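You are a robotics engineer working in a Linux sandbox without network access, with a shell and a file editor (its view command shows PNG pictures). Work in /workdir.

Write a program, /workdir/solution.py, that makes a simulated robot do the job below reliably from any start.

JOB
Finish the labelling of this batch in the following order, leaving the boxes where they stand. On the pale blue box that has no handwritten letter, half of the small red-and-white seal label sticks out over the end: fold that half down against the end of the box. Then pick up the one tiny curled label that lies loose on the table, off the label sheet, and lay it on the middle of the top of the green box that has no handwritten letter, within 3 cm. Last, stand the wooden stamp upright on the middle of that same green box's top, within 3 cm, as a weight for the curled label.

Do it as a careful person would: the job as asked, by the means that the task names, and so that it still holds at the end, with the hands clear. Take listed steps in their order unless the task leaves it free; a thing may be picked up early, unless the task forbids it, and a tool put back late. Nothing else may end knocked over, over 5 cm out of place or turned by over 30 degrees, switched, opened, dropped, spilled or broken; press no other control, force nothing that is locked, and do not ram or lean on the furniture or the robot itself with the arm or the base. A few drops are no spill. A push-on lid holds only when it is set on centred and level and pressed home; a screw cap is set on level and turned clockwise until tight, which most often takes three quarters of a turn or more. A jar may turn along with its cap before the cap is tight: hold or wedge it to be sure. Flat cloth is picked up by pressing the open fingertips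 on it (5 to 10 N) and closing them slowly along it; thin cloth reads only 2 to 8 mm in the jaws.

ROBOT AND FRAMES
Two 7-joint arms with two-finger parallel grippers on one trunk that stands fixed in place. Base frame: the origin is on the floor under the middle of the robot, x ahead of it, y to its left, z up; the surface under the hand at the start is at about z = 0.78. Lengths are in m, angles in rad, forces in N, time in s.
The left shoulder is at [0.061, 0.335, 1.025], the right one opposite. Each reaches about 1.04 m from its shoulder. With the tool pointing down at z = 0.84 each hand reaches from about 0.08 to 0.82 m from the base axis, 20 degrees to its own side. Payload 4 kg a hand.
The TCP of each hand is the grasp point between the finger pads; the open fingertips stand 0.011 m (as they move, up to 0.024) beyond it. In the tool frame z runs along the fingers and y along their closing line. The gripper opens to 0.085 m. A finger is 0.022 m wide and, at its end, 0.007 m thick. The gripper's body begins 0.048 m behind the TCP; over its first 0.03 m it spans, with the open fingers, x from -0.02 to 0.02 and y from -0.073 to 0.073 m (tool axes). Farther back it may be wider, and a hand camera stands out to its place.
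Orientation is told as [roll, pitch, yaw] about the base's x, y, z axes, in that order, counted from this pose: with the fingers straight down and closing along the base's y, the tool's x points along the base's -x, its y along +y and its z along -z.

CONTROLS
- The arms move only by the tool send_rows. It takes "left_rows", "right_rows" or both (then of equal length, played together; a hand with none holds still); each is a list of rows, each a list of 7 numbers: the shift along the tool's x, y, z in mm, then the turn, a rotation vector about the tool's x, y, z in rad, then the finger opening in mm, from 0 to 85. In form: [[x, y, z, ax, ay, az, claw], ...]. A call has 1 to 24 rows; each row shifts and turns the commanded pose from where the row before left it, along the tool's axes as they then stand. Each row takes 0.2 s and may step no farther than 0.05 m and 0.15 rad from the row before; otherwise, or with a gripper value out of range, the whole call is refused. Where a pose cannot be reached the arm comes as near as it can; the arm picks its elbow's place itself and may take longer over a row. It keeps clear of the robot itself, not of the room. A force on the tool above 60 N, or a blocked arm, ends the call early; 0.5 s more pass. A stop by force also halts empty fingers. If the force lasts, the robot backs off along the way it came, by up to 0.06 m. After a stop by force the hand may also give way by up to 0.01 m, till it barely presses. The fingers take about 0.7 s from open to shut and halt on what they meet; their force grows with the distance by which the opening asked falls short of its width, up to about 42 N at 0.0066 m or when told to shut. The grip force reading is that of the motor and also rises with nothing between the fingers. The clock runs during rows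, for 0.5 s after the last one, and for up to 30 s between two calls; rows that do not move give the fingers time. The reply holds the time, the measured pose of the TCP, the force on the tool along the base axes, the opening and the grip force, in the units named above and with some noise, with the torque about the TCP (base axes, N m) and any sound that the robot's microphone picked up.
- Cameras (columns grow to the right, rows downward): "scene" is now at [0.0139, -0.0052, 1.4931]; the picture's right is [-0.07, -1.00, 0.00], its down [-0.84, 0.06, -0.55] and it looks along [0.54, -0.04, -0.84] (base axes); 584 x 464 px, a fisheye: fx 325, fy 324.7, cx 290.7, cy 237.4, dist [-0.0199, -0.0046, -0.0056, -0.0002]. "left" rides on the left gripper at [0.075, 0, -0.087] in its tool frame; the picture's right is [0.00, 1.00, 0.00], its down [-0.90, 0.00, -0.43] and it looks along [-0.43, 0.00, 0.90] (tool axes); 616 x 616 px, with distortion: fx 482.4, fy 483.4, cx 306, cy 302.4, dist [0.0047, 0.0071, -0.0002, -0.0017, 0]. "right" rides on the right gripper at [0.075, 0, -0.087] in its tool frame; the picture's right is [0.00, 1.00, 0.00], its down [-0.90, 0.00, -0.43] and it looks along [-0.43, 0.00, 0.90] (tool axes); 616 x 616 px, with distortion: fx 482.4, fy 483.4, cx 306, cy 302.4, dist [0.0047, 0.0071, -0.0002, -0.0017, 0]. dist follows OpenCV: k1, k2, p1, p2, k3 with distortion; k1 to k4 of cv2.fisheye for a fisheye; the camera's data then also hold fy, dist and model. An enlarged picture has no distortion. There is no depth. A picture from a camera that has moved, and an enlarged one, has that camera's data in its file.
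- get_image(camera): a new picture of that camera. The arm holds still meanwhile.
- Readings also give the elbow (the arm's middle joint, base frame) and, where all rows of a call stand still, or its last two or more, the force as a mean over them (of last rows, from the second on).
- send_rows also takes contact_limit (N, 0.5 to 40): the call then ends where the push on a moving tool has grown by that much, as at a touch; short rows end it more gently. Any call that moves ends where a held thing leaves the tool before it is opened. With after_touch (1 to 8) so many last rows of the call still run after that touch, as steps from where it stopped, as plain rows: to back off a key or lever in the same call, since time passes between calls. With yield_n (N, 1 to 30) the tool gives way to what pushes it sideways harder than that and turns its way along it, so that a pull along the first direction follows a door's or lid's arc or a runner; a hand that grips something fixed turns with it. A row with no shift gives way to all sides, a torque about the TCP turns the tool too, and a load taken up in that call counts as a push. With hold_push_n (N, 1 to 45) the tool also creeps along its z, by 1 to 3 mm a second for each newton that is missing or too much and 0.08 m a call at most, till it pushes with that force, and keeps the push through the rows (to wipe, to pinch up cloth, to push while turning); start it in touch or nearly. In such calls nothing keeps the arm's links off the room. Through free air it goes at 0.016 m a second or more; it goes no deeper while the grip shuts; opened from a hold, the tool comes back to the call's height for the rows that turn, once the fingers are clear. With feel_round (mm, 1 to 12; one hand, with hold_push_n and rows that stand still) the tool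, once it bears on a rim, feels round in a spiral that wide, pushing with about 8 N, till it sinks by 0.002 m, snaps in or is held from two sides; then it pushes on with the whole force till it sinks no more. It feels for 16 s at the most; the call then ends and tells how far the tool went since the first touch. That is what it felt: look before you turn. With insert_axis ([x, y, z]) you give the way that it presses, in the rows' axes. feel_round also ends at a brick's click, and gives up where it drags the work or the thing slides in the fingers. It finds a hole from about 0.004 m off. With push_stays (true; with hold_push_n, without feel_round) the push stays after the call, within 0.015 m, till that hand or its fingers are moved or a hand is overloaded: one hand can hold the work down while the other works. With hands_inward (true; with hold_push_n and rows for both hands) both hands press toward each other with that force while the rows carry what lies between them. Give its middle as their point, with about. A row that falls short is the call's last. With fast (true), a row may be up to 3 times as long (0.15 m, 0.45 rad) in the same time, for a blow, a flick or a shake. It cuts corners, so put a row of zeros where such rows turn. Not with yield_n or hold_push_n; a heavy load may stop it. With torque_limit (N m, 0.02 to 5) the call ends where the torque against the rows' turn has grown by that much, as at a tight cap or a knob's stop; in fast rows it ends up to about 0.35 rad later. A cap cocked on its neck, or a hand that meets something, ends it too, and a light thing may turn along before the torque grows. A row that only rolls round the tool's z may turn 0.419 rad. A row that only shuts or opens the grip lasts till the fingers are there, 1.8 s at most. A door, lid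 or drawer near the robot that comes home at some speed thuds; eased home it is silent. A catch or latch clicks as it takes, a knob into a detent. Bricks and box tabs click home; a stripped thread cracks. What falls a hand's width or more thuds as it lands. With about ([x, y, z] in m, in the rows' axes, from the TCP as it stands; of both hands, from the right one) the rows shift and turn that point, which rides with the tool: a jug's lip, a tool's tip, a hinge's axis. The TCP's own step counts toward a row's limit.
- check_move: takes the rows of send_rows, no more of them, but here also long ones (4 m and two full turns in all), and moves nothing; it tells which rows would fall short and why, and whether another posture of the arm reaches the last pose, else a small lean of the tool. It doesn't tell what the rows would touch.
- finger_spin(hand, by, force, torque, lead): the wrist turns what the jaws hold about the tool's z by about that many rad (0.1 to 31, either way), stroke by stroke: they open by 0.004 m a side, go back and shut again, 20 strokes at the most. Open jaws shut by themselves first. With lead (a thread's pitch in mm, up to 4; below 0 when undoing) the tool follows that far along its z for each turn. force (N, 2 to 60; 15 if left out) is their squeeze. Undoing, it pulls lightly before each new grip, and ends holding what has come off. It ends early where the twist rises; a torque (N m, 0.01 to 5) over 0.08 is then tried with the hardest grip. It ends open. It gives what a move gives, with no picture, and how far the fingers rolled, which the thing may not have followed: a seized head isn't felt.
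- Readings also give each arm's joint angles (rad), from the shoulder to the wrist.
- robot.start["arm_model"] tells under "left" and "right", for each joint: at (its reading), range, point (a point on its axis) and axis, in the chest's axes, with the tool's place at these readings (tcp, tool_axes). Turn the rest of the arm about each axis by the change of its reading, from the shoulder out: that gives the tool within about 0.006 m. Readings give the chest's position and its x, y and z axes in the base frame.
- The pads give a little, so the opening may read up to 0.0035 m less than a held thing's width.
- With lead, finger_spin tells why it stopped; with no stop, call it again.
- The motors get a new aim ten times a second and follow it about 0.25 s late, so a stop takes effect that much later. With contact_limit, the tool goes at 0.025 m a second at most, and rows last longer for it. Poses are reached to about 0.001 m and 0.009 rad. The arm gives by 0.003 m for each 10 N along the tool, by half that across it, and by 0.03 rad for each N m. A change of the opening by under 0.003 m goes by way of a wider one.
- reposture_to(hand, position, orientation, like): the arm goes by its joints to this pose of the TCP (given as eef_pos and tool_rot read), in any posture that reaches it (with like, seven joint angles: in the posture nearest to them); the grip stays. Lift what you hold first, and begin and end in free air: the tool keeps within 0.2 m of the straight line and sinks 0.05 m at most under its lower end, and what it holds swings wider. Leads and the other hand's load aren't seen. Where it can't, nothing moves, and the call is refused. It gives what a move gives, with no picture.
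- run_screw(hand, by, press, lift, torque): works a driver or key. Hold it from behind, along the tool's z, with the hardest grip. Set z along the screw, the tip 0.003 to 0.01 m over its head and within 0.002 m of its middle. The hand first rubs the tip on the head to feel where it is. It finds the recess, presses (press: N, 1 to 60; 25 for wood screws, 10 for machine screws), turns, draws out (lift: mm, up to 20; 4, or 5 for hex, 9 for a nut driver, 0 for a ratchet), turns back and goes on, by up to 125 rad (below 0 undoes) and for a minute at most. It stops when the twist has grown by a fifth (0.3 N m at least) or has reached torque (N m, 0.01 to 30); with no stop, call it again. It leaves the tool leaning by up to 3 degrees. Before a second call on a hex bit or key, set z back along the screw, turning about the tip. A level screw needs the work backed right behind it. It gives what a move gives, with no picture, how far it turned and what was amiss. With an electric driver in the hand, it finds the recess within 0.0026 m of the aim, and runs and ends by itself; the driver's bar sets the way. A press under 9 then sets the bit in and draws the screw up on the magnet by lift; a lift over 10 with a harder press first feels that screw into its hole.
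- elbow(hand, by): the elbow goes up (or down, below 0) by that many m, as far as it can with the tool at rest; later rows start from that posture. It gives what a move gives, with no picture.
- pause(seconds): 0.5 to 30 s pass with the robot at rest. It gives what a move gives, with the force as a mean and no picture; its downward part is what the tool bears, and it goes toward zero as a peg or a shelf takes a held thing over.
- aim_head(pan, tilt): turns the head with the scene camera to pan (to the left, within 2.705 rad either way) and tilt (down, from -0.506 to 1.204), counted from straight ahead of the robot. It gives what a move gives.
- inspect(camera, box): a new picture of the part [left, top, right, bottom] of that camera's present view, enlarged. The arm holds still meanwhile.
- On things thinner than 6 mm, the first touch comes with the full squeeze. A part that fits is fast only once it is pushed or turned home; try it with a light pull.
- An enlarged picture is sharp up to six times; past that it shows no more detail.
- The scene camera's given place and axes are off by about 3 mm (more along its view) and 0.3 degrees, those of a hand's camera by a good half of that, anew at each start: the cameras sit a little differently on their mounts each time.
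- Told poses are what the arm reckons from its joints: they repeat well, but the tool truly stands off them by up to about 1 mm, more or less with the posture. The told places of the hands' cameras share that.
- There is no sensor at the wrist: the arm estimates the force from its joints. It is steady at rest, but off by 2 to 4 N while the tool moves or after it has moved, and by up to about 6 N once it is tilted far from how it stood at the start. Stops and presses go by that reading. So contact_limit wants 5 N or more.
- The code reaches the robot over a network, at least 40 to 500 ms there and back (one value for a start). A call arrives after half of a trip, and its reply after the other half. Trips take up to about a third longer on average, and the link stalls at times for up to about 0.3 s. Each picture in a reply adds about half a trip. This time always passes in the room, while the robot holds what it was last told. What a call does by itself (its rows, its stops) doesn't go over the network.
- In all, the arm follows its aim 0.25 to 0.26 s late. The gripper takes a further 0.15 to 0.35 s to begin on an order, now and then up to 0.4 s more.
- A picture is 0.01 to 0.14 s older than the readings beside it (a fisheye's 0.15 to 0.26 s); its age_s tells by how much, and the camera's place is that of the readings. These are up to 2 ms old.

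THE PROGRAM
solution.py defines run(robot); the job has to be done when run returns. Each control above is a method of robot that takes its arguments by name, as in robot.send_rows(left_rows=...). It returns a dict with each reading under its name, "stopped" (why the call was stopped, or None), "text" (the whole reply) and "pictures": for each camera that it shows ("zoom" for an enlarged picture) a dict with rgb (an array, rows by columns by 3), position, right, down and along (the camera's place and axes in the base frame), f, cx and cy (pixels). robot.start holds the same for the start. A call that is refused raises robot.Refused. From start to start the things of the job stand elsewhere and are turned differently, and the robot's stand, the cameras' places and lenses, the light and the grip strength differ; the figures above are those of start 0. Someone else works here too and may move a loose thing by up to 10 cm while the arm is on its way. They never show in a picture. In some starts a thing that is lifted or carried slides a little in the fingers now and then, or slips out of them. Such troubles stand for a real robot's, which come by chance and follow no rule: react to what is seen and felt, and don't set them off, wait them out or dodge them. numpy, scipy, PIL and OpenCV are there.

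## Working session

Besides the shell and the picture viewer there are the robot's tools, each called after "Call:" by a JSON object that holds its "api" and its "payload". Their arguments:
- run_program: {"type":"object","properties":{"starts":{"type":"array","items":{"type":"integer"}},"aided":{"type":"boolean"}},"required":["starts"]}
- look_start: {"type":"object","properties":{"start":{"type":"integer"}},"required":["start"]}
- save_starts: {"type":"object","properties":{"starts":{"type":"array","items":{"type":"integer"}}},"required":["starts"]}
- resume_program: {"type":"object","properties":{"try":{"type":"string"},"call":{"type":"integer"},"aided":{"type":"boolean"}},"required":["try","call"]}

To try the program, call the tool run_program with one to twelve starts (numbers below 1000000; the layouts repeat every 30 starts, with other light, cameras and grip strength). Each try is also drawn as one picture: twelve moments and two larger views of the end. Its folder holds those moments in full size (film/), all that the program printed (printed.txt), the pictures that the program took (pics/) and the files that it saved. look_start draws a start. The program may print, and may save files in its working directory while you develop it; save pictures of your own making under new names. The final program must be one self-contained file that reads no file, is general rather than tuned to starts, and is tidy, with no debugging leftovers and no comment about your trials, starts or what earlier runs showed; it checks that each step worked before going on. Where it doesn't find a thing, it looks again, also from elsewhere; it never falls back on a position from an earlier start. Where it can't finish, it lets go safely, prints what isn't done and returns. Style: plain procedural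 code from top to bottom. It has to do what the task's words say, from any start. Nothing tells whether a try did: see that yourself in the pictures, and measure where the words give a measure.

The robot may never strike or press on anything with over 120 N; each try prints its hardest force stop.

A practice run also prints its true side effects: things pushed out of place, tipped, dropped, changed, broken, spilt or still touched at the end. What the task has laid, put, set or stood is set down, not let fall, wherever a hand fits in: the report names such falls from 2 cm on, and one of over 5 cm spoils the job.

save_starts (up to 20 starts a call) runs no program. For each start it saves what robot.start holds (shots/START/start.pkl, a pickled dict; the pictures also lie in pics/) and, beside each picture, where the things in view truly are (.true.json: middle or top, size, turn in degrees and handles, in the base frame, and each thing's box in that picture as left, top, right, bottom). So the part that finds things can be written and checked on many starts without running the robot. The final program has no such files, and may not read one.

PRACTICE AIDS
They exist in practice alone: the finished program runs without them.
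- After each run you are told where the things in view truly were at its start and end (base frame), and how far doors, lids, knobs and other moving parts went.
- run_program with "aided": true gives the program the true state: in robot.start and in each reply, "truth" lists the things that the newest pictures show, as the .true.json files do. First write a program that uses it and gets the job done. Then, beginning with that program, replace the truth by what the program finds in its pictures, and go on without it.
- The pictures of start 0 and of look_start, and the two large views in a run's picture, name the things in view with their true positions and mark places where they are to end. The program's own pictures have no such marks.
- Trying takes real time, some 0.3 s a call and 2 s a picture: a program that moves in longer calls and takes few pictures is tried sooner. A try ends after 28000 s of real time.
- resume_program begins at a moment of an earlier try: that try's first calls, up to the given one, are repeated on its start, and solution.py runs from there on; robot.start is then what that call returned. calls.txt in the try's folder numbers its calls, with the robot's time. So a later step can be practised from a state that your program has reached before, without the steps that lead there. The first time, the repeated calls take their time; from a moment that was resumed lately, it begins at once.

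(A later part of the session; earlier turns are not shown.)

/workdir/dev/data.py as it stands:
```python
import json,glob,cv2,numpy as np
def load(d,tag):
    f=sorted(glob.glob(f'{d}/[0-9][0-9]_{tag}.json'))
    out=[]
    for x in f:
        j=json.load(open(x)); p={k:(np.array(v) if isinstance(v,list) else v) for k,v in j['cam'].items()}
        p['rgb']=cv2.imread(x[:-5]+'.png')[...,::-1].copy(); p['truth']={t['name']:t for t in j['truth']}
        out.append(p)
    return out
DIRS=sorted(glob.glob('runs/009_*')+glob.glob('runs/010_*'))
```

```bash
cd /workdir && ls runs/014_start11242 runs/014_start11242/pics && sed -n '/pinch_label/,$p' runs/014_start11242/log.txt | cut -c1-260 | head -130
```

```text
runs/014_start11242:
calls.txt
film
film.png
log.txt
pics
printed.txt
solution.py

runs/014_start11242/pics:
000_left.json
000_left.png
000_right.json
000_right.png
000_scene.json
000_scene.png
007_scene.json
007_scene.png
008_zoom.json
008_zoom.png
009_zoom.json
009_zoom.png
010_zoom.json
010_zoom.png
011_zoom.json
011_zoom.png
012_zoom.json
012_zoom.png
013_zoom.json
013_zoom.png
017_right.json
017_right.png
018_zoom.json
018_zoom.png
019_zoom.json
019_zoom.png
020_zoom.json
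020_zoom.png
023_right.json
023_right.png
024_zoom.json
024_zoom.png
034_right.json
034_right.png
035_zoom.json
035_zoom.png
040_scene.json
040_scene.png
041_zoom.json
041_zoom.png
042_zoom.json
042_zoom.png
046_left.json
046_left.png
047_zoom.json
047_zoom.png
052_scene.json
052_scene.png
053_zoom.json
053_zoom.png
054_zoom.json
054_zoom.png
055_zoom.json
055_zoom.png
056_zoom.json
056_zoom.png
057_zoom.json
057_zoom.png
058_zoom.json
058_zoom.png
062_left.json
062_left.png
063_zoom.json
063_zoom.png
069_left.json
069_left.png
070_zoom.json
070_zoom.png
078_left.json
078_left.png
079_zoom.json
079_zoom.png
092_left.json
092_left.png
093_zoom.json
093_zoom.png
099_left.json
099_left.png
100_zoom.json
100_zoom.png
107_left.json
107_left.png
108_zoom.json
108_zoom.png
115_left.json
115_left.png
116_zoom.json
116_zoom.png
122_left.json
122_left.png
123_zoom.json
123_zoom.png
130_left.json
130_left.png
131_zoom.json
131_zoom.png
137_left.json
137_left.png
138_zoom.json
138_zoom.png
143_scene.json
143_scene.png
146_left.json
146_left.png
149_left.json
149_left.png
155_left.json
155_left.png
162_left.json
162_left.png
55 65.9 move<travel<pinch_label l [0.6075, 0.273, 1.0305] [0.002, 0.002, 0.267] F [-0.6, 0.5, 0.6] w 0.0853 J [-0.2, 0.7, -0.6, 1.1, 0.3, 1.5, 2.6] 
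56 71.3 swing<travel<pinch_label l [0.6422, 0.2802, 1.0298] [0.002, -0.004, 2.002] F [-0.6, -0.1, 1.1] w 0.0853 J [0.0, 0.7, -0.2, 0.9, 0.1, 1.6, 1.0] 
57 73.1 move<travel<pinch_label l [0.642, 0.2796, 0.9396] [0.002, -0.004, 2.0] F [-0.6, -0.4, 1.1] w 0.0285 J [0.0, 0.7, -0.2, 1.1, 0.1, 1.3, 1.0] 
58 74.5 move<travel<pinch_label l [0.6423, 0.2797, 0.8842] [0.002, -0.004, 2.0] F [-1.4, 0.9, 1.9] w 0.0285 J [0.0, 0.8, -0.2, 1.2, 0.1, 1.2, 1.0] 
59 None get_image picture<pinch_label<lay_label {'camera': 'left'}
60 None inspect enlarged<pinch_label<lay_label {'camera': 'left', 'box': [234, 198, 374, 338]}
61 76.9 move<pinch_label<lay_label l [0.6421, 0.2801, 0.8155] [0.002, -0.004, 2.0] F [0.1, 0.5, 1.6] w 0.0285 J [0.0, 0.9, -0.2, 1.3, 0.1, 1.0, 1.0] 
62 79.3 move<shift<pinch_label l [0.6421, 0.2799, 0.8042] [0.002, -0.004, 2.0] F [-0.5, 0.2, 2.6] w 0.0285 J [0.0, 0.9, -0.2, 1.3, 0.1, 1.0, 1.0] stopped in row 9 (left hand): the force on the tool changed by as much as was asked; the commanded pose now lies o
63 80.4 move<shift<pinch_label l [0.6423, 0.2801, 0.8054] [0.002, -0.004, 2.0] F [-0.9, 0.5, 2.2] w 0.0285 J [0.0, 0.9, -0.2, 1.3, 0.1, 1.0, 1.0] 
64 82.4 move<shift<set_claw l [0.6425, 0.2801, 0.8054] [0.0, -0.004, 2.0] F [-0.8, 0.4, 1.6] w 0.0005 J [0.0, 0.9, -0.2, 1.3, 0.1, 1.0, 1.0] 
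65 84.5 move<pinch_label<lay_label l [0.6424, 0.2801, 0.8638] [0.002, -0.004, 2.0] F [-1.0, -0.9, 0.4] w 0.0005 J [0.0, 0.8, -0.2, 1.2, 0.1, 1.1, 1.0] 
66 None get_image picture<pinch_label<lay_label {'camera': 'left'}
67 None inspect enlarged<pinch_label<lay_label {'camera': 'left', 'box': [234, 216, 374, 356]}
68 87.1 move<lay_label l [0.6153, 0.181, 0.8644] [0.0, -0.005, 2.0] F [-0.6, 1.0, 0.8] w 0.0 J [0.2, 0.8, -0.2, 1.3, 0.1, 1.1, 0.8] 
69 88.0 move<lay_label l [0.6155, 0.1808, 0.8645] [0.002, -0.004, 2.0] F [-0.1, 0.0, 0.6] w 0.0 J [0.2, 0.8, -0.2, 1.3, 0.1, 1.1, 0.8] stopped in row 2 (left hand): the held thing left the tool; the commanded pose is now the measured one
PRINT Trouble in lay_label: stopped in row 2 (left hand): the held thing left the tool; the commanded pose is now the measured one.
70 89.3 pause let_go {'seconds': 0.5}
71 91.6 move<shift<let_go l [0.6164, 0.1815, 0.8426] [0.0, -0.004, 1.999] F [-1.0, -0.5, 2.0] w 0.0 J [0.2, 0.8, -0.2, 1.3, 0.1, 1.0, 0.8] stopped in row 8 (left hand): the force on the tool changed by as much as was asked; the commanded pose now lies on the r
72 93.3 move<shift<set_claw l [0.6152, 0.1813, 0.8428] [0.002, -0.004, 2.0] F [-1.2, -0.3, 0.7] w 0.024 J [0.2, 0.8, -0.2, 1.3, 0.1, 1.0, 0.8] 
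73 94.8 move<shift<let_go l [0.6156, 0.1803, 0.9026] [0.002, -0.004, 1.999] F [-0.8, 0.5, 0.0] w 0.024 J [0.2, 0.8, -0.2, 1.2, 0.1, 1.2, 0.8] 
74 96.4 move<travel<look_at l [0.6158, 0.1802, 1.0296] [0.0, -0.004, 2.0] F [-0.6, -1.6, 0.4] w 0.024 J [0.2, 0.7, -0.2, 0.9, 0.1, 1.5, 0.8] 
75 102.3 swing<travel<look_at l [0.5754, 0.178, 1.0298] [0.002, 0.0, 0.082] F [-1.1, 0.6, 0.9] w 0.024 J [0.0, 0.6, -0.6, 1.1, 0.3, 1.5, 2.6] 
76 103.6 move<travel<look_at l [0.5748, 0.1784, 0.9723] [-0.004, 0.0, 0.082] F [-0.3, 0.4, 1.3] w 0.0853 J [-0.0, 0.7, -0.6, 1.3, 0.3, 1.3, 2.5] 
77 None get_image picture<look_at<examine_box {'camera': 'left'}
   = follow_pile [0.6158 0.181  0.8155 4.7487]
   = cover 0.9486857030132663
78 None inspect enlarged<label_on_box<lay_label {'camera': 'left', 'box': [136, 132, 476, 472]}
   = measure_label (array([0.6198, 0.1956, 0.8155, 0.4206, 0.2003]), np.float64(0.7566433566433567))
79 105.8 move<travel<pinch_label l [0.5745, 0.1775, 1.0305] [-0.005, -0.002, 0.08] F [0.4, -1.2, 1.1] w 0.0853 J [-0.0, 0.6, -0.6, 1.1, 0.3, 1.5, 2.6] 
80 111.8 swing<travel<pinch_label l [0.6197, 0.196, 1.0301] [0.003, 0.0, 1.988] F [-0.6, 0.1, 1.3] w 0.0853 J [0.1, 0.7, -0.3, 0.9, 0.2, 1.5, 0.8] 
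81 113.6 move<travel<pinch_label l [0.6196, 0.1955, 0.9401] [0.002, -0.002, 1.993] F [-0.6, -0.2, 1.2] w 0.0285 J [0.1, 0.7, -0.3, 1.1, 0.2, 1.3, 0.8] 
82 114.7 move<travel<pinch_label l [0.6194, 0.1952, 0.9193] [0.002, -0.002, 1.993] F [-0.2, 1.1, 2.1] w 0.0285 J [0.1, 0.8, -0.3, 1.2, 0.2, 1.2, 0.8] 
83 None get_image picture<pinch_label<lay_label {'camera': 'left'}
84 None inspect enlarged<pinch_label<lay_label {'camera': 'left', 'box': [235, 198, 375, 338]}
85 117.2 move<pinch_label<lay_label l [0.6193, 0.1954, 0.8513] [0.002, -0.002, 1.993] F [-0.9, 0.3, 2.6] w 0.0285 J [0.1, 0.8, -0.3, 1.3, 0.2, 1.1, 0.8] 
86 119.7 move<shift<pinch_label l [0.6197, 0.1953, 0.8395] [0.002, -0.002, 1.993] F [-0.9, 0.3, 1.7] w 0.0285 J [0.1, 0.8, -0.3, 1.3, 0.2, 1.0, 0.8] stopped in row 8 (left hand): the force on the tool changed by as much as was asked; the commanded pose now lie
87 120.8 move<shift<pinch_label l [0.6197, 0.1952, 0.8406] [0.002, -0.002, 1.993] F [-0.9, 0.6, 0.9] w 0.0285 J [0.1, 0.8, -0.3, 1.3, 0.2, 1.0, 0.8] 
88 122.6 move<shift<set_claw l [0.6197, 0.1952, 0.8406] [0.002, -0.002, 1.993] F [-1.0, -0.3, 0.8] w 0.0 J [0.1, 0.8, -0.3, 1.3, 0.2, 1.0, 0.8] 
89 124.3 move<pinch_label<lay_label l [0.6195, 0.1956, 0.8748] [0.002, -0.002, 1.993] F [-0.4, -0.4, -0.1] w 0.0 J [0.1, 0.8, -0.3, 1.2, 0.2, 1.1, 0.8] 
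90 None get_image picture<pinch_label<lay_label {'camera': 'left'}
91 None inspect enlarged<pinch_label<lay_label {'camera': 'left', 'box': [234, 246, 374, 386]}
PRINT Trouble in lay_label: the label stayed behind.
92 126.5 move<shift<let_go l [0.6192, 0.1957, 0.935] [0.002, -0.002, 1.993] F [-0.7, 0.3, 1.6] w 0.0 J [0.1, 0.7, -0.3, 1.2, 0.2, 1.3, 0.8] 
93 127.8 move<travel<look_at l [0.6203, 0.1957, 1.0294] [0.002, -0.002, 1.993] F [-1.0, -0.3, -0.2] w 0.0 J [0.1, 0.7, -0.3, 0.9, 0.2, 1.5, 0.8] 
94 133.8 swing<travel<look_at l [0.575, 0.1776, 1.0296] [-0.002, 0.0, 0.081] F [0.3, -0.1, 0.8] w 0.0 J [0.0, 0.6, -0.6, 1.1, 0.3, 1.5, 2.6] 
95 135.1 move<travel<look_at l [0.5746, 0.1779, 0.9716] [0.002, 0.0, 0.082] F [-1.3, 0.6, 1.1] w 0.0853 J [-0.0, 0.7, -0.5, 1.3, 0.3, 1.3, 2.5] 
96 None get_image picture<look_at<examine_box {'camera': 'left'}
   = follow_pile [0.6079 0.1774 0.8155 4.8243]
   = cover 0.95137198759246
97 None inspect enlarged<label_on_box<lay_label {'camera': 'left', 'box': [130, 118, 470, 458]}
   = measure_label (array([ 0.6107,  0.1926,  0.8155,  3.6168, -0.0277]), np.float64(0.7989382879893829))
98 137.3 move<travel<pinch_label l [0.5742, 0.1779, 1.0302] [0.0, -0.001, 0.08] F [-0.6, 0.7, 0.6] w 0.0853 J [0.0, 0.6, -0.6, 1.1, 0.3, 1.5, 2.6] 
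99 143.4 swing<travel<pinch_label l [0.6105, 0.1929, 1.0303] [0.002, 0.0, 2.047] F [-1.4, -0.3, 1.6] w 0.0853 J [0.1, 0.7, -0.3, 1.0, 0.2, 1.5, 0.7] 
100 145.3 move<travel<pinch_label l [0.6106, 0.1931, 0.9401] [-0.003, 0.0, 2.046] F [-0.4, 0.9, 0.5] w 0.028 J [0.1, 0.7, -0.3, 1.2, 0.2, 1.3, 0.7] 
101 146.4 move<travel<pinch_label l [0.6105, 0.1928, 0.9195] [-0.003, 0.0, 2.046] F [-0.3, 0.8, 2.1] w 0.028 J [0.1, 0.7, -0.3, 1.2, 0.2, 1.2, 0.7] 
102 None get_image picture<pinch_label<lay_label {'camera': 'left'}
103 None inspect enlarged<pinch_label<lay_label {'camera': 'left', 'box': [236, 197, 376, 337]}
104 148.9 move<pinch_label<lay_label l [0.6104, 0.1921, 0.851] [-0.003, 0.0, 2.046] F [-0.5, -0.5, 1.3] w 0.028 J [0.1, 0.8, -0.3, 1.3, 0.2, 1.0, 0.7] 
105 151.5 move<shift<pinch_label l [0.6108, 0.1928, 0.8395] [-0.003, 0.0, 2.046] F [-1.3, -0.6, 3.4] w 0.028 J [0.1, 0.8, -0.3, 1.3, 0.2, 1.0, 0.7] stopped in row 10 (left hand): the force on the tool changed by as much as was asked; the commanded pose now lie
106 152.7 move<shift<pinch_label l [0.6104, 0.1928, 0.8405] [-0.003, 0.0, 2.046] F [-0.4, -0.5, 1.0] w 0.028 J [0.1, 0.8, -0.3, 1.3, 0.2, 1.0, 0.7] 
107 154.6 move<shift<set_claw l [0.6105, 0.1928, 0.8406] [-0.005, 0.0, 2.046] F [-1.1, 0.2, 1.4] w 0.0 J [0.1, 0.8, -0.3, 1.3, 0.2, 1.0, 0.7] 
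108 156.3 move<pinch_label<lay_label l [0.6105, 0.1927, 0.8745] [0.001, -0.002, 2.045] F [-0.5, 0.8, -0.1] w 0.0 J [0.1, 0.8, -0.3, 1.3, 0.2, 1.1, 0.7] 
109 None get_image picture<pinch_label<lay_label {'camera': 'left'}
110 None inspect enlarged<pinch_label<lay_label {'camera': 'left', 'box': [234, 247, 374, 387]}
PRINT Trouble in lay_label: the label stayed behind.
111 158.5 move<shift<let_go l [0.6107, 0.193, 0.9348] [0.001, 0.0, 2.045] F [-0.9, 0.7, 0.5] w 0.0 J [0.1, 0.7, -0.3, 1.2, 0.2, 1.3, 0.7] 
112 159.8 move<travel<look_at l [0.6105, 0.1928, 1.0303] [0.0, 0.0, 2.045] F [-0.4, 0.0, 0.3] w 0.0 J [0.1, 0.7, -0.3, 1.0, 0.2, 1.5, 0.7] 
113 165.9 swing<travel<look_at l [0.5664, 0.1748, 1.0303] [-0.002, 0.0, 0.068] F [-0.3, 0.9, 0.7] w 0.0 J [-0.0, 0.6, -0.6, 1.2, 0.3, 1.5, 2.6] 
114 167.2 move<travel<look_at l [0.5667, 0.1749, 0.9727] [0.001, -0.003, 0.07] F [-0.4, 0.6, 1.3] w 0.0815 J [-0.0, 0.6, -0.6, 1.3, 0.3, 1.3, 2.5] 
115 None get_image picture<look_at<examine_box {'camera': 'left'}
   = follow_pile [0.6078 0.1783 0.8155 4.8266]
   = cover 0.9500552486187845
116 None inspect enlarged<label_on_box<lay_label {'camera': 'left', 'box': [136, 130, 476, 470]}
   = measure_label (array([0.6103, 0.193 , 0.8155, 3.6251, 0.0467]), np.float64(0.7974947807933194))
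117 169.6 move<travel<park l [0.5668, 0.1743, 1.0301] [0.0, 0.0, 0.07] F [-1.1, 0.5, 0.3] w 0.0853 J [-0.0, 0.6, -0.6, 1.2, 0.3, 1.5, 2.5] 
118 172.8 swing<travel<park l [0.4795, 0.5603, 1.0498] [-0.001, 0.0, 0.897] F [-1.2, 1.0, 1.2] w 0.0853 J [-0.9, 0.5, -0.6, 1.3, 0.3, 1.4, 2.5] 
119 173.9 move<travel<park l [0.4798, 0.5601, 1.0499] [-0.001, 0.0, 0.895] F [-0.3, 0.4, 1.0] w 0.0853 J [-0.9, 0.5, -0.6, 1.3, 0.3, 1.4, 2.5] 
120 None get_image picture<search<stand_stamp {'camera': 'scene'}
121 178.1 swing<travel<look_at l [0.3876, 0.0399, 1.03] [0.004, -0.002, -0.339] F [-1.0, 0.0, 1.9] w 0.0853 J [0.3, 0.4, -0.6, 1.5, 0.2, 1.3, 2.5] 
122 179.2 move<travel<look_at l [0.3878, 0.0403, 1.0035] [0.002, -0.002, -0.339] F [-1.9, -0.8, 1.0] w 0.0853 J [0.3, 0.4, -0.6, 1.6, 0.3, 1.2, 2.5] 
123 None get_image picture<look_at<find_stamp {'camera': 'left'}
   = measure_stamp (array([0.4207, 0.0215, 0.8155, 1.8144]), np.float64(0.7884940778341794))
   = measure_stamp (array([0.4341, 0.0177, 0.78  , 1.689 ]), np.float64(0.9088294993234101))
   = plan_grip ('left', array([ 0.    ,  0.    , -0.4049]))
124 181.0 move<travel<grip_stamp l [0.4336, 0.0173, 0.9393] [0.002, 0.006, -0.406] F [-0.7, -0.1, 1.2] w 0.0605 J [0.3, 0.6, -0.6, 1.5, 0.3, 1.2, 2.6] 
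125 182.2 move<travel<grip_stamp l [0.4339, 0.018, 0.9216] [0.002, 0.004, -0.406] F [-1.2, -0.3, 1.1] w 0.0605 J [0.3, 0.6, -0.6, 1.5, 0.4, 1.1, 2.5] 
126 None get_image picture<grip_stamp<stand_stamp {'camera': 'left'}
   = measure_stamp (array([0.4294, 0.0181, 0.8155, 1.6029]), np.float64(0.7701078792844462))
   = measure_stamp (array([0.4349, 0.0182, 0.78  , 1.6316]), np.float64(0.9342289623341301))
127 184.8 move<grip_stamp<stand_stamp l [0.4345, 0.0178, 0.8459] [0.002, 0.004, -0.406] F [-1.0, 1.6, 1.9] w 0.0605 J [0.4, 0.7, -0.5, 1.6, 0.4, 0.9, 2.5] 
128 186.7 move<shift<set_claw l [0.4344, 0.0177, 0.8465] [0.003, 0.002, -0.406] F [-0.5, 0.3, 1.9] w 0.0305 J [0.4, 0.7, -0.5, 1.6, 0.4, 0.9, 2.5] 
   = carrying_height 0.8305
129 188.2 move<shift<stand_stamp l [0.4353, 0.0177, 0.8975] [0.002, 0.002, -0.406] F [-0.3, -0.9, -0.6] w 0.0305 J [0.3, 0.6, -0.6, 1.6, 0.4, 1.0, 2.5] 
130 191.7 move<stand_stamp l [0.619, 0.198, 0.8962] [0.003, 0.002, 0.017] F [-0.4, 0.8, 1.8] w 0.0305 J [0.0, 0.8, -0.4, 1.2, 0.3, 1.2, 2.7] 
131 None get_image picture<stand_stamp {'camera': 'left'}
   = follow_pile [0.6076 0.1772 0.8155 4.8218]
132 193.1 move<stand_stamp l [0.6191, 0.1964, 0.8967] [0.003, 0.002, 0.017] F [-0.7, 0.7, 0.3] w 0.0305 J [0.0, 0.8, -0.4, 1.2, 0.3, 1.2, 2.7] 
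133 195.0 move<stand_stamp l [0.6079, 0.1905, 0.8838] [0.003, 0.002, 0.017] F [-0.6, 0.7, 0.7] w 0.0307 J [0.0, 0.8, -0.4, 1.3, 0.3, 1.1, 2.6] 
134 196.7 move<shift<stand_stamp l [0.6082, 0.1905, 0.8823] [0.002, 0.002, 0.017] F [-1.2, 0.0, 1.8] w 0.0305 J [0.0, 0.8, -0.4, 1.3, 0.3, 1.1, 2.6] stopped in row 5 (left hand): the force on the tool changed by as much as was asked; the commanded pose now lie
135 198.6 move<shift<set_claw l [0.6082, 0.1905, 0.8823] [0.003, 0.002, 0.017] F [-1.8, 0.4, 0.9] w 0.06 J [0.0, 0.8, -0.4, 1.3, 0.3, 1.1, 2.6] 
136 200.5 move<shift<stand_stamp l [0.6082, 0.1909, 0.9717] [0.002, 0.002, 0.017] F [-1.3, 0.4, 0.6] w 0.06 J [0.0, 0.7, -0.5, 1.1, 0.3, 1.4, 2.7] 
137 None get_image picture<stand_stamp {'camera': 'left'}
   = follow_pile [0.6073 0.1772 0.8155 4.8218]
   = measure_stamp (array([0.6082, 0.1893, 0.8155, 2.1311]), np.float64(0.9205460948429736))
138 202.1 move<travel<park l [0.6083, 0.1905, 1.0301] [0.002, 0.0, 0.017] F [-1.0, 0.4, -0.2] w 0.06 J [0.0, 0.7, -0.5, 1.0, 0.3, 1.5, 2.7] 
139 205.3 swing<travel<park l [0.4798, 0.5606, 1.0499] [-0.002, 0.002, 0.893] F [-0.7, -0.2, 1.6] w 0.06 J [-0.9, 0.5, -0.6, 1.3, 0.3, 1.4, 2.5] 
140 206.8 move<travel<park l [0.4801, 0.5604, 1.0498] [-0.002, 0.002, 0.893] F [-0.5, 0.2, 0.8] w 0.0848 J [-0.9, 0.5, -0.6, 1.3, 0.3, 1.4, 2.5] 
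PRINT The job is done.
```

```bash
cd /workdir && cat dev/tb.py dev/rp.py dev/mont.py dev/summ.py
```

```text
import sys,time; sys.path.insert(0,'dev')
import os
exec(''.join(open('dev/'+f).read() for f in ('p_head.py','p_see.py','p_find.py') if os.path.exists('dev/'+f)))
from data import *
np.set_printoptions(suppress=True,linewidth=200,precision=3)
def get(d,tag):
    wide={'tile':'scene'}.get(tag,tag.rstrip('z'))
    ps=load(d,tag); ws=load(d,wide)
    if not ps: return []
    c=colour_cast(ws[-1])
    return [dict(with_masks(p,c),cast=c) for p in ps]
def over(p,parts,mask=None):
    im=np.clip(p['rgb'].astype(float)*110/max(np.percentile(p['rgb'],70),1),0,255).astype(np.uint8)[...,::-1].copy()
    if mask is not None: im[mask>0]=im[mask>0]//2+np.array([127,0,127],np.uint8)
    for part in parts:
        cv2.polylines(im,[cv2.convexHull((project(p,part)*16).astype(np.int32))],True,(0,255,255),1,shift=4)
    return im
def sheet(ims,cols,sz,out='v/a.png'):
    o=[]
    for im in ims:
        s=sz/max(im.shape[:2]); im=cv2.resize(im,None,fx=s,fy=s,interpolation=cv2.INTER_AREA)
        c=np.zeros((sz,sz,3),np.uint8); c[:im.shape[0],:im.shape[1]]=im[:sz,:sz]; o.append(c)
    while len(o)%cols: o.append(o[0]*0)
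    cv2.imwrite(out,np.vstack([np.hstack(o[i:i+cols]) for i in range(0,len(o),cols)]))
G,L,ST='face of the half-sealed charger box','curled stray label','rubber stamp'
exec(open('dev/tb.py').read())
import json
def rp(d,n):
    f=glob.glob(f'{d}/pics/{n:03d}_*.json'); f=[x for x in f if 'true' not in x][0]
    j=json.load(open(f)); p={k:(np.array(v) if isinstance(v,list) else v) for k,v in j.items()}
    p['rgb']=cv2.imread(f[:-5]+'.png')[...,::-1].copy(); return p
def rz(d,n,w=None):
    w=n-1 if w is None else w
    return with_masks(rp(d,n),colour_cast(rp(d,w)))
import sys,cv2,numpy as np,os
out=sys.argv[1]; cols=int(sys.argv[2]); sz=int(sys.argv[3]); fs=sys.argv[4:]
ims=[]
for f in fs:
    im=cv2.imread(f); h,w=im.shape[:2]; s=sz/max(h,w)
    im=cv2.resize(im,None,fx=s,fy=s,interpolation=cv2.INTER_AREA)
    c=np.zeros((sz,sz,3),np.uint8); c[:im.shape[0],:im.shape[1]]=im[:sz,:sz]
    parts=f.split('/')
    cv2.putText(c,(parts[1] if len(parts)>2 else '')+' '+os.path.basename(f)[:-4],(4,14),0,.45,(0,255,255),1)
    ims.append(c)
while len(ims)%cols: ims.append(ims[0]*0)
cv2.imwrite(out,np.vstack([np.hstack(ims[i:i+cols]) for i in range(0,len(ims),cols)]))
import sys,re,glob,json,numpy as np
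def nums(l): return [float(x) for x in re.findall(r'-?\d+\.?\d*(?:e-?\d+)?',l.replace('float64',''))]
for d in sorted(sum((glob.glob('runs/'+a+'*') for a in sys.argv[1:]),[])):
    n=int(d.split('start')[1]); L=open(d+'/log.txt').read().split('\n')
    T={}
    for f in glob.glob(f'shots/{n%30}/pics/*.true.json'):
        j=json.load(open(f)); T.update({t['name']:t for t in (j if isinstance(j,list) else j['things'])})
    g=lambda k:[nums(l) for l in L if l.startswith('   = '+k)]
    st=[v for v in g('measure_stamp') if v[2]<.79]; s0=T.get('rubber stamp',{}).get('centre',[0,0])
    lb=g('measure_label'); l0=T.get('curled stray label',{}).get('centre',[0,0])
    w=[float(re.search(r' w (\S+)',l).group(1)) for l in L if re.search(r'move<(shift<)?stand_stamp',l)]
    J=np.array([eval(re.search(r'J (\[.*?\])',l).group(1)) for l in L if ' J [' in l])
    plan=[l for l in L if 'plan_grip' in l]
    print(d[5:],'seal q',[round(v[-1],2) for v in g('measure_seal')],'slope',[round(v[4],2) for v in g('measure_seal')[-2:]],'ink',[round(v[0]*1e6) for v in g('seal_box_ink')+g('green_box_ink')],'cov',round(min(v[0] for v in g('cover')),2) if g('cover') else None,
      'lab q',[round(v[-1],2) for v in lb],'dl',np.round((np.array(lb[0][:2])-l0[:2])*1000) if lb else None,'st q',[round(v[-1],2) for v in st+g('measure_stamp')[-1:]],'ds',[np.round((np.array(v[:2])-s0[:2])*1000).tolist() for v in st[-1:]],
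      'Jmax',np.abs(J).max(0)[[0,2,3,5,6]].tolist(),[(p.split("'")[1][0],round(nums(p)[1],2)) for p in plan])
    for l in L:
        if 'PRINT Tr' in l or 'PRINT N' in l or 'PRINT W' in l or 'REFUSED' in l: print('     ',l[:200])
```

```bash
cd /workdir && d=runs/014_start11242/pics; python3 dev/mont.py v/a.png 4 400 $d/070_zoom.png $d/078_left.png $d/079_zoom.png $d/092_left.png $d/093_zoom.png $d/100_zoom.png $d/108_zoom.png $d/116_zoom.png $d/123_zoom.png $d/131_zoom.png $d/138_zoom.png $d/155_left.png; cat runs/014_start11242/printed.txt; sed -n 60,80p runs/014_start11242/calls.txt | cut -c1-200
```

```text
Trouble in lay_label: stopped in row 2 (left hand): the held thing left the tool; the commanded pose is now the measured one.
Trouble in lay_label: the label stayed behind.
Trouble in lay_label: the label stayed behind.
The job is done.
60 75.0 s inspect
61 76.9 s send_rows
62 79.3 s send_rows
63 80.4 s send_rows
64 82.4 s send_rows
65 84.5 s send_rows
66 84.7 s get_image
67 85.1 s inspect
68 87.1 s send_rows
69 88.0 s send_rows
70 89.3 s pause
71 91.6 s send_rows
72 93.3 s send_rows
73 94.8 s send_rows
74 96.4 s send_rows
75 102.3 s reposture_to
76 103.6 s send_rows
77 103.8 s get_image
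78 104.3 s inspect
79 105.8 s send_rows
80 111.8 s reposture_to
```

View /workdir/v/a.png

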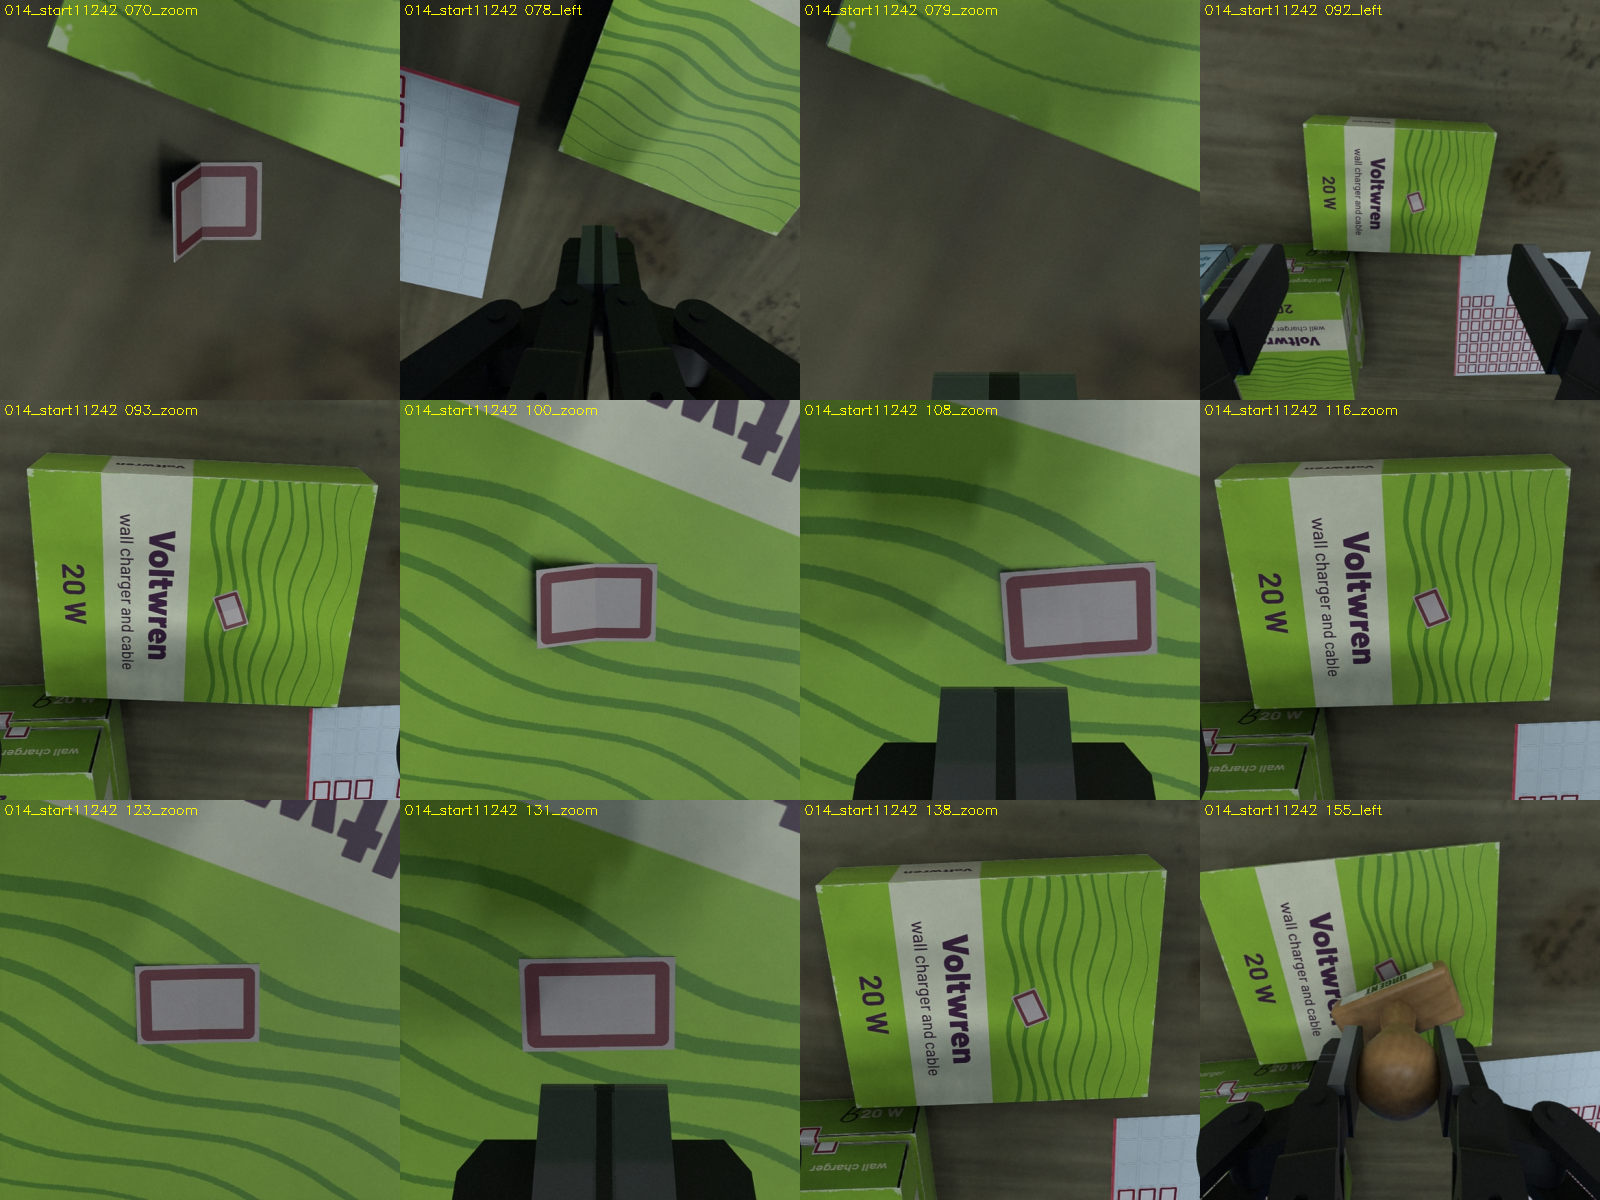

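```bash
cd /workdir && ls runs/014_start4088/pics | grep png | tr '\n' ' '; sed -n '/pinch_label/,$p' runs/014_start4088/log.txt | cut -c1-230 | head -70; cat runs/014_start4088/printed.txt
```

```text
000_left.png 000_right.png 000_scene.png 008_scene.png 009_zoom.png 010_zoom.png 011_zoom.png 012_zoom.png 013_zoom.png 014_zoom.png 018_right.png 019_zoom.png 020_zoom.png 021_zoom.png 024_right.png 025_zoom.png 036_right.png 037_zoom.png 042_scene.png 043_zoom.png 044_zoom.png 048_left.png 049_zoom.png 054_scene.png 055_zoom.png 056_zoom.png 057_zoom.png 058_zoom.png 059_zoom.png 060_zoom.png 064_left.png 065_zoom.png 071_left.png 072_zoom.png 089_left.png 090_zoom.png 095_scene.png 096_zoom.png 097_zoom.png 098_zoom.png 099_zoom.png 100_zoom.png 101_zoom.png 105_left.png 107_left.png 108_zoom.png 111_left.png 112_zoom.png 117_left.png 118_zoom.png 123_left.png 129_right.png 132_right.png 138_left.png 139_zoom.png 144_scene.png 145_zoom.png 146_zoom.png 147_zoom.png 148_zoom.png 149_zoom.png 150_zoom.png 153_left.png 156_left.png 157_zoom.png 159_left.png 160_zoom.png 165_left.png 166_zoom.png 171_left.png 176_right.png 180_right.png 186_left.png 187_zoom.png 191_scene.png 192_zoom.png 193_zoom.png 194_zoom.png 195_zoom.png 196_zoom.png 197_zoom.png 200_left.png 202_left.png 203_zoom.png 206_left.png 207_zoom.png 211_left.png 212_zoom.png 217_left.png 222_right.png 226_right.png 55 76.3 move<travel<pinch_label l [0.6437, 0.0804, 1.0296] [-0.002, -0.004, -0.042] F [-0.3, 0.1, -0.4] w 0.0853 J [0.3, 0.9, -0.5, 0.5, 0.4, 1.7, 2.6] 
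56 82.7 swing<travel<pinch_label l [0.6504, 0.0956, 1.0301] [-0.002, -0.002, 2.004] F [0.4, -1.2, -0.8] w 0.0853 J [0.4, 0.9, 0.1, 0.5, -0.1, 1.7, 0.8] 
57 84.7 move<travel<pinch_label l [0.685, 0.0821, 0.9397] [-0.002, -0.004, 2.004] F [0.3, -1.8, 0.0] w 0.0281 J [0.4, 1.0, 0.1, 0.5, -0.1, 1.6, 0.8] 
58 86.2 move<travel<pinch_label l [0.6928, 0.0784, 0.884] [-0.002, -0.004, 2.004] F [-0.5, -1.2, -0.6] w 0.0281 J [0.4, 1.1, 0.1, 0.6, -0.1, 1.5, 0.8] 
59 None get_image picture<pinch_label<lay_label {'camera': 'left'}
60 None inspect enlarged<pinch_label<lay_label {'camera': 'left', 'box': [235, 198, 375, 338]}
61 89.2 move<pinch_label<lay_label l [0.6927, 0.0784, 0.8159] [-0.002, -0.004, 2.004] F [-0.7, -1.2, -1.1] w 0.0281 J [0.4, 1.1, 0.1, 0.7, -0.1, 1.3, 0.8] 
62 92.1 move<shift<pinch_label l [0.6935, 0.0783, 0.8035] [-0.002, -0.004, 2.004] F [-0.9, -0.3, 1.2] w 0.0281 J [0.4, 1.1, 0.1, 0.7, -0.1, 1.3, 0.8] stopped in row 10 (left hand): the force on the tool changed by as much as was a
63 93.3 move<shift<pinch_label l [0.6935, 0.0783, 0.8049] [-0.002, -0.002, 2.004] F [-0.7, -0.3, 0.0] w 0.0281 J [0.4, 1.1, 0.1, 0.7, -0.1, 1.3, 0.8] 
64 95.2 move<shift<set_claw l [0.6931, 0.0781, 0.8048] [-0.002, -0.004, 2.004] F [-1.2, -1.7, 0.2] w 0.0004 J [0.4, 1.1, 0.1, 0.7, -0.1, 1.3, 0.8] 
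65 97.5 move<pinch_label<lay_label l [0.6932, 0.0788, 0.8616] [-0.002, -0.004, 2.004] F [0.0, -0.1, -0.1] w 0.0 J [0.4, 1.1, 0.1, 0.7, -0.1, 1.4, 0.8] stopped in row 7 (left hand): the held thing left the tool; the commanded pose 
PRINT Trouble in lay_label: stopped in row 7 (left hand): the held thing left the tool; the commanded pose is now the measured one.
66 98.8 pause let_go {'seconds': 0.5}
67 102.8 move<shift<let_go l [0.6939, 0.0795, 0.8117] [-0.007, 0.0, 2.004] F [-0.1, -2.0, 0.2] w 0.0 J [0.4, 1.1, 0.1, 0.7, -0.1, 1.3, 0.8] stopped in row 16 (left hand): the force on the tool changed by as much as was asked; the 
68 104.8 move<shift<set_claw l [0.693, 0.0785, 0.8122] [-0.007, 0.0, 2.004] F [0.9, -0.7, 0.1] w 0.0241 J [0.4, 1.1, 0.1, 0.7, -0.1, 1.3, 0.8] 
69 106.3 move<shift<let_go l [0.6926, 0.0793, 0.8723] [-0.002, -0.001, 2.004] F [-0.3, -1.3, -0.6] w 0.0241 J [0.4, 1.1, 0.1, 0.6, -0.1, 1.4, 0.8] 
70 108.2 move<travel<look_at l [0.6499, 0.0956, 1.0298] [-0.004, 0.0, 2.004] F [-0.3, -0.6, 0.3] w 0.0241 J [0.4, 0.9, 0.1, 0.6, -0.1, 1.7, 0.8] 
71 114.5 swing<travel<look_at l [0.6053, 0.0003, 1.0301] [0.0, -0.009, -0.176] F [0.7, -1.0, 0.6] w 0.0241 J [0.4, 0.9, -0.4, 0.5, 0.4, 1.7, 2.7] 
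72 116.0 move<travel<look_at l [0.6248, -0.0121, 0.971] [-0.005, -0.007, -0.176] F [-1.0, -1.3, -1.6] w 0.085 J [0.4, 1.0, -0.4, 0.6, 0.4, 1.6, 2.7] 
73 None get_image picture<look_at<examine_box {'camera': 'left'}
   = follow_pile [ 0.667  -0.0205  0.8155  4.7482]
   = cover 0.9560554474708172
74 None inspect enlarged<label_on_box<lay_label {'camera': 'left', 'box': [137, 133, 477, 473]}
75 118.5 move<travel<park l [0.6054, 0.0002, 1.0297] [-0.009, -0.009, -0.176] F [0.3, -2.7, 0.5] w 0.085 J [0.4, 0.9, -0.4, 0.5, 0.4, 1.7, 2.7] 
76 122.8 swing<travel<park l [0.4797, 0.5602, 1.0502] [0.0, 0.0, 0.892] F [-0.3, -0.3, -0.3] w 0.085 J [-0.9, 0.5, -0.6, 1.3, 0.3, 1.4, 2.5] 
77 124.0 move<travel<park l [0.4796, 0.5599, 1.0502] [0.0, 0.0, 0.892] F [0.4, -1.0, 0.0] w 0.085 J [-0.9, 0.5, -0.6, 1.3, 0.3, 1.4, 2.5] 
78 None get_image picture<search<lay_label {'camera': 'scene'}
79 None inspect enlarged<marks_in_view<find_label {'camera': 'scene', 'box': [310, 135, 450, 275]}
80 None inspect enlarged<marks_in_view<find_label {'camera': 'scene', 'box': [220, 134, 360, 274]}
81 None inspect enlarged<marks_in_view<find_label {'camera': 'scene', 'box': [131, 135, 271, 275]}
82 None inspect enlarged<marks_in_view<find_label {'camera': 'scene', 'box': [330, 215, 470, 355]}
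83 None inspect enlarged<marks_in_view<find_label {'camera': 'scene', 'box': [220, 217, 360, 357]}
84 None inspect enlarged<marks_in_view<find_label {'camera': 'scene', 'box': [111, 215, 251, 355]}
85 131.7 swing<travel<look_at l [0.5942, 0.142, 1.0724] [0.002, 0.0, 0.072] F [-0.1, -1.1, -0.2] w 0.085 J [0.2, 0.7, -0.4, 0.8, 0.3, 1.7, 2.6] 
86 132.9 move<travel<look_at l [0.5944, 0.1428, 1.0722] [0.0, 0.002, 0.068] F [-1.1, -1.3, -0.1] w 0.085 J [0.2, 0.7, -0.4, 0.8, 0.2, 1.7, 2.6] 
87 None get_image picture<look_at<search {'camera': 'left'}
88 135.5 move<travel<look_at l [0.6417, 0.0764, 0.94] [0.002, -0.004, -0.043] F [-0.1, -1.6, 0.3] w 0.085 J [0.3, 0.9, -0.4, 0.8, 0.3, 1.4, 2.6] 
89 None get_image picture<look_at<examine_label {'camera': 'left'}
90 None inspect enlarged<examine_label<find_label {'camera': 'left', 'box': [254, 247, 364, 357]}
   = measure_label (array([0.679 , 0.0729, 0.78  , 3.5395, 2.9182]), np.float64(0.7148470869639502))
91 139.7 move<travel<look_at l [0.6556, 0.0438, 0.9403] [-0.002, 0.002, 0.805] F [-0.3, -0.6, 0.1] w 0.085 J [0.4, 1.0, -0.2, 0.6, 0.2, 1.5, 1.8] 
92 None get_image picture<look_at<examine_label {'camera': 'left'}
93 None inspect enlarged<examine_label<find_label {'camera': 'left', 'box': [254, 252, 364, 362]}
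   = measure_label (array([0.6794, 0.0739, 0.78  , 3.5508, 2.1301]), np.float64(0.7023060796645703))
94 142.7 move<travel<look_at l [0.6329, 0.0552, 1.0296] [-0.002, 0.004, 0.803] F [-0.9, -0.9, -0.6] w 0.085 J [0.4, 0.9, -0.2, 0.5, 0.2, 1.7, 1.8] 
95 146.3 swing<travel<look_at l [0.6438, 0.0576, 1.0298] [-0.021, 0.014, 1.805] F [-0.5, -0.3, 0.7] w 0.085 J [0.5, 0.9, 0.1, 0.5, -0.1, 1.7, 0.9] 
96 148.1 move<travel<look_at l [0.6899, 0.0356, 0.9395] [-0.025, 0.016, 1.803] F [0.5, -2.1, -0.3] w 0.085 J [0.5, 1.1, 0.1, 0.4, -0.1, 1.6, 0.9] 
97 None get_image picture<look_at<examine_label {'camera': 'left'}
98 None inspect enlarged<examine_label<find_label {'camera': 'left', 'box': [251, 254, 361, 364]}
   = measure_label (array([0.6789, 0.0751, 0.78  , 3.5382, 2.113 ]), np.float64(0.7329507089804186))
99 151.8 move<travel<look_at l [0.6438, 0.0573, 1.0293] [-0.025, 0.016, 1.803] F [-0.1, -1.5, -0.7] w 0.085 J [0.5, 0.9, 0.1, 0.5, -0.1, 1.7, 0.9] 
100 158.5 swing<travel<look_at l [0.3454, 0.1602, 1.0722] [0.0, -0.002, -0.093] F [0.1, -0.5, -0.1] w 0.085 J [-0.1, 0.1, -0.6, 1.7, 0.1, 1.4, 2.6] 
101 159.8 move<travel<look_at l [0.3454, 0.1602, 1.0722] [0.0, -0.002, -0.093] F [0.3, -1.3, -0.2] w 0.085 J [-0.1, 0.1, -0.6, 1.7, 0.1, 1.4, 2.6] 
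102 None get_image picture<look_at<search {'camera': 'left'}
103 163.3 swing<travel<park l [0.4804, 0.5608, 1.0498] [-0.002, 0.002, 0.892] F [0.3, -0.8, 0.4] w 0.085 J [-0.8, 0.5, -0.6, 1.3, 0.3, 1.4, 2.5] 
104 164.6 move<travel<park l [0.4805, 0.5604, 1.0499] [-0.002, 0.002, 0.892] F [-0.1, 0.0, 0.5] w 0.085 J [-0.8, 0.5, -0.6, 1.3, 0.3, 1.4, 2.5] 
105 167.9 swing<travel<look_at r [0.596, -0.1849, 1.072] [0.002, 0.006, -0.139] F [0.6, -2.3, -1.3] w 0.0853 J [0.0, 0.7, -0.6, 0.9, 0.3, 1.6, 2.5] 
106 169.1 move<travel<look_at r [0.5958, -0.1854, 1.0723] [0.004, 0.006, -0.139] F [1.0, -2.0, -1.8] w 0.0853 J [0.0, 0.7, -0.6, 0.9, 0.3, 1.6, 2.5] 
107 None get_image picture<look_at<search {'camera': 'right'}
108 172.9 swing<travel<look_at r [0.3441, -0.198, 1.0726] [-0.002, -0.005, -0.014] F [0.0, -0.1, -1.4] w 0.0853 J [-0.2, 0.0, -0.7, 1.7, 0.0, 1.4, 2.7] 
109 174.1 move<travel<look_at r [0.3445, -0.198, 1.0725] [-0.002, -0.003, -0.012] F [0.0, -0.2, -1.6] w 0.0853 J [-0.2, 0.0, -0.7, 1.7, 0.0, 1.4, 2.7] 
110 None get_image picture<look_at<search {'camera': 'right'}
PRINT Trouble in lay_label: the curled label was not found.
111 177.3 swing<travel<park r [0.4798, -0.5601, 1.0495] [0.0, 0.002, -0.896] F [1.3, 0.2, -0.1] w 0.0853 J [-0.9, 0.5, -0.6, 1.3, 0.3, 1.4, 2.5] 
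112 178.6 move<travel<park r [0.4798, -0.5601, 1.0504] [0.0, 0.0, -0.894] F [0.9, -0.7, -0.6] w 0.0853 J [-0.9, 0.5, -0.6, 1.3, 0.3, 1.4, 2.5] 
113 182.9 swing<travel<look_at l [0.6061, -0.0008, 1.0306] [-0.002, -0.012, -0.18] F [-2.2, -0.4, -0.3] w 0.085 J [0.4, 0.9, -0.5, 0.5, 0.4, 1.7, 2.6] 
114 184.4 move<travel<look_at l [0.6252, -0.0127, 0.9713] [-0.003, -0.012, -0.18] F [-0.2, -0.4, 1.1] w 0.085 J [0.4, 1.0, -0.5, 0.6, 0.4, 1.6, 2.6] 
115 None get_image picture<look_at<examine_box {'camera': 'left'}
   = follow_pile [ 0.6669 -0.0208  0.8155  4.7497]
   = cover 0.9562363238512035
Trouble in lay_label: stopped in row 7 (left hand): the held thing left the tool; the commanded pose is now the measured one.
Trouble in lay_label: the curled label was not found.
Trouble in lay_label: the curled label was not found.
Trouble in lay_label: the curled label was not found.
Not done: laying the label on the green box, standing the stamp on it.
```

```bash
cd /workdir && d=runs/014_start4088/pics; python3 dev/mont.py v/a.png 3 500 $d/072_zoom.png $d/090_zoom.png $d/107_left.png $d/108_zoom.png $d/112_zoom.png $d/118_zoom.png
```

```text
(no output)
```

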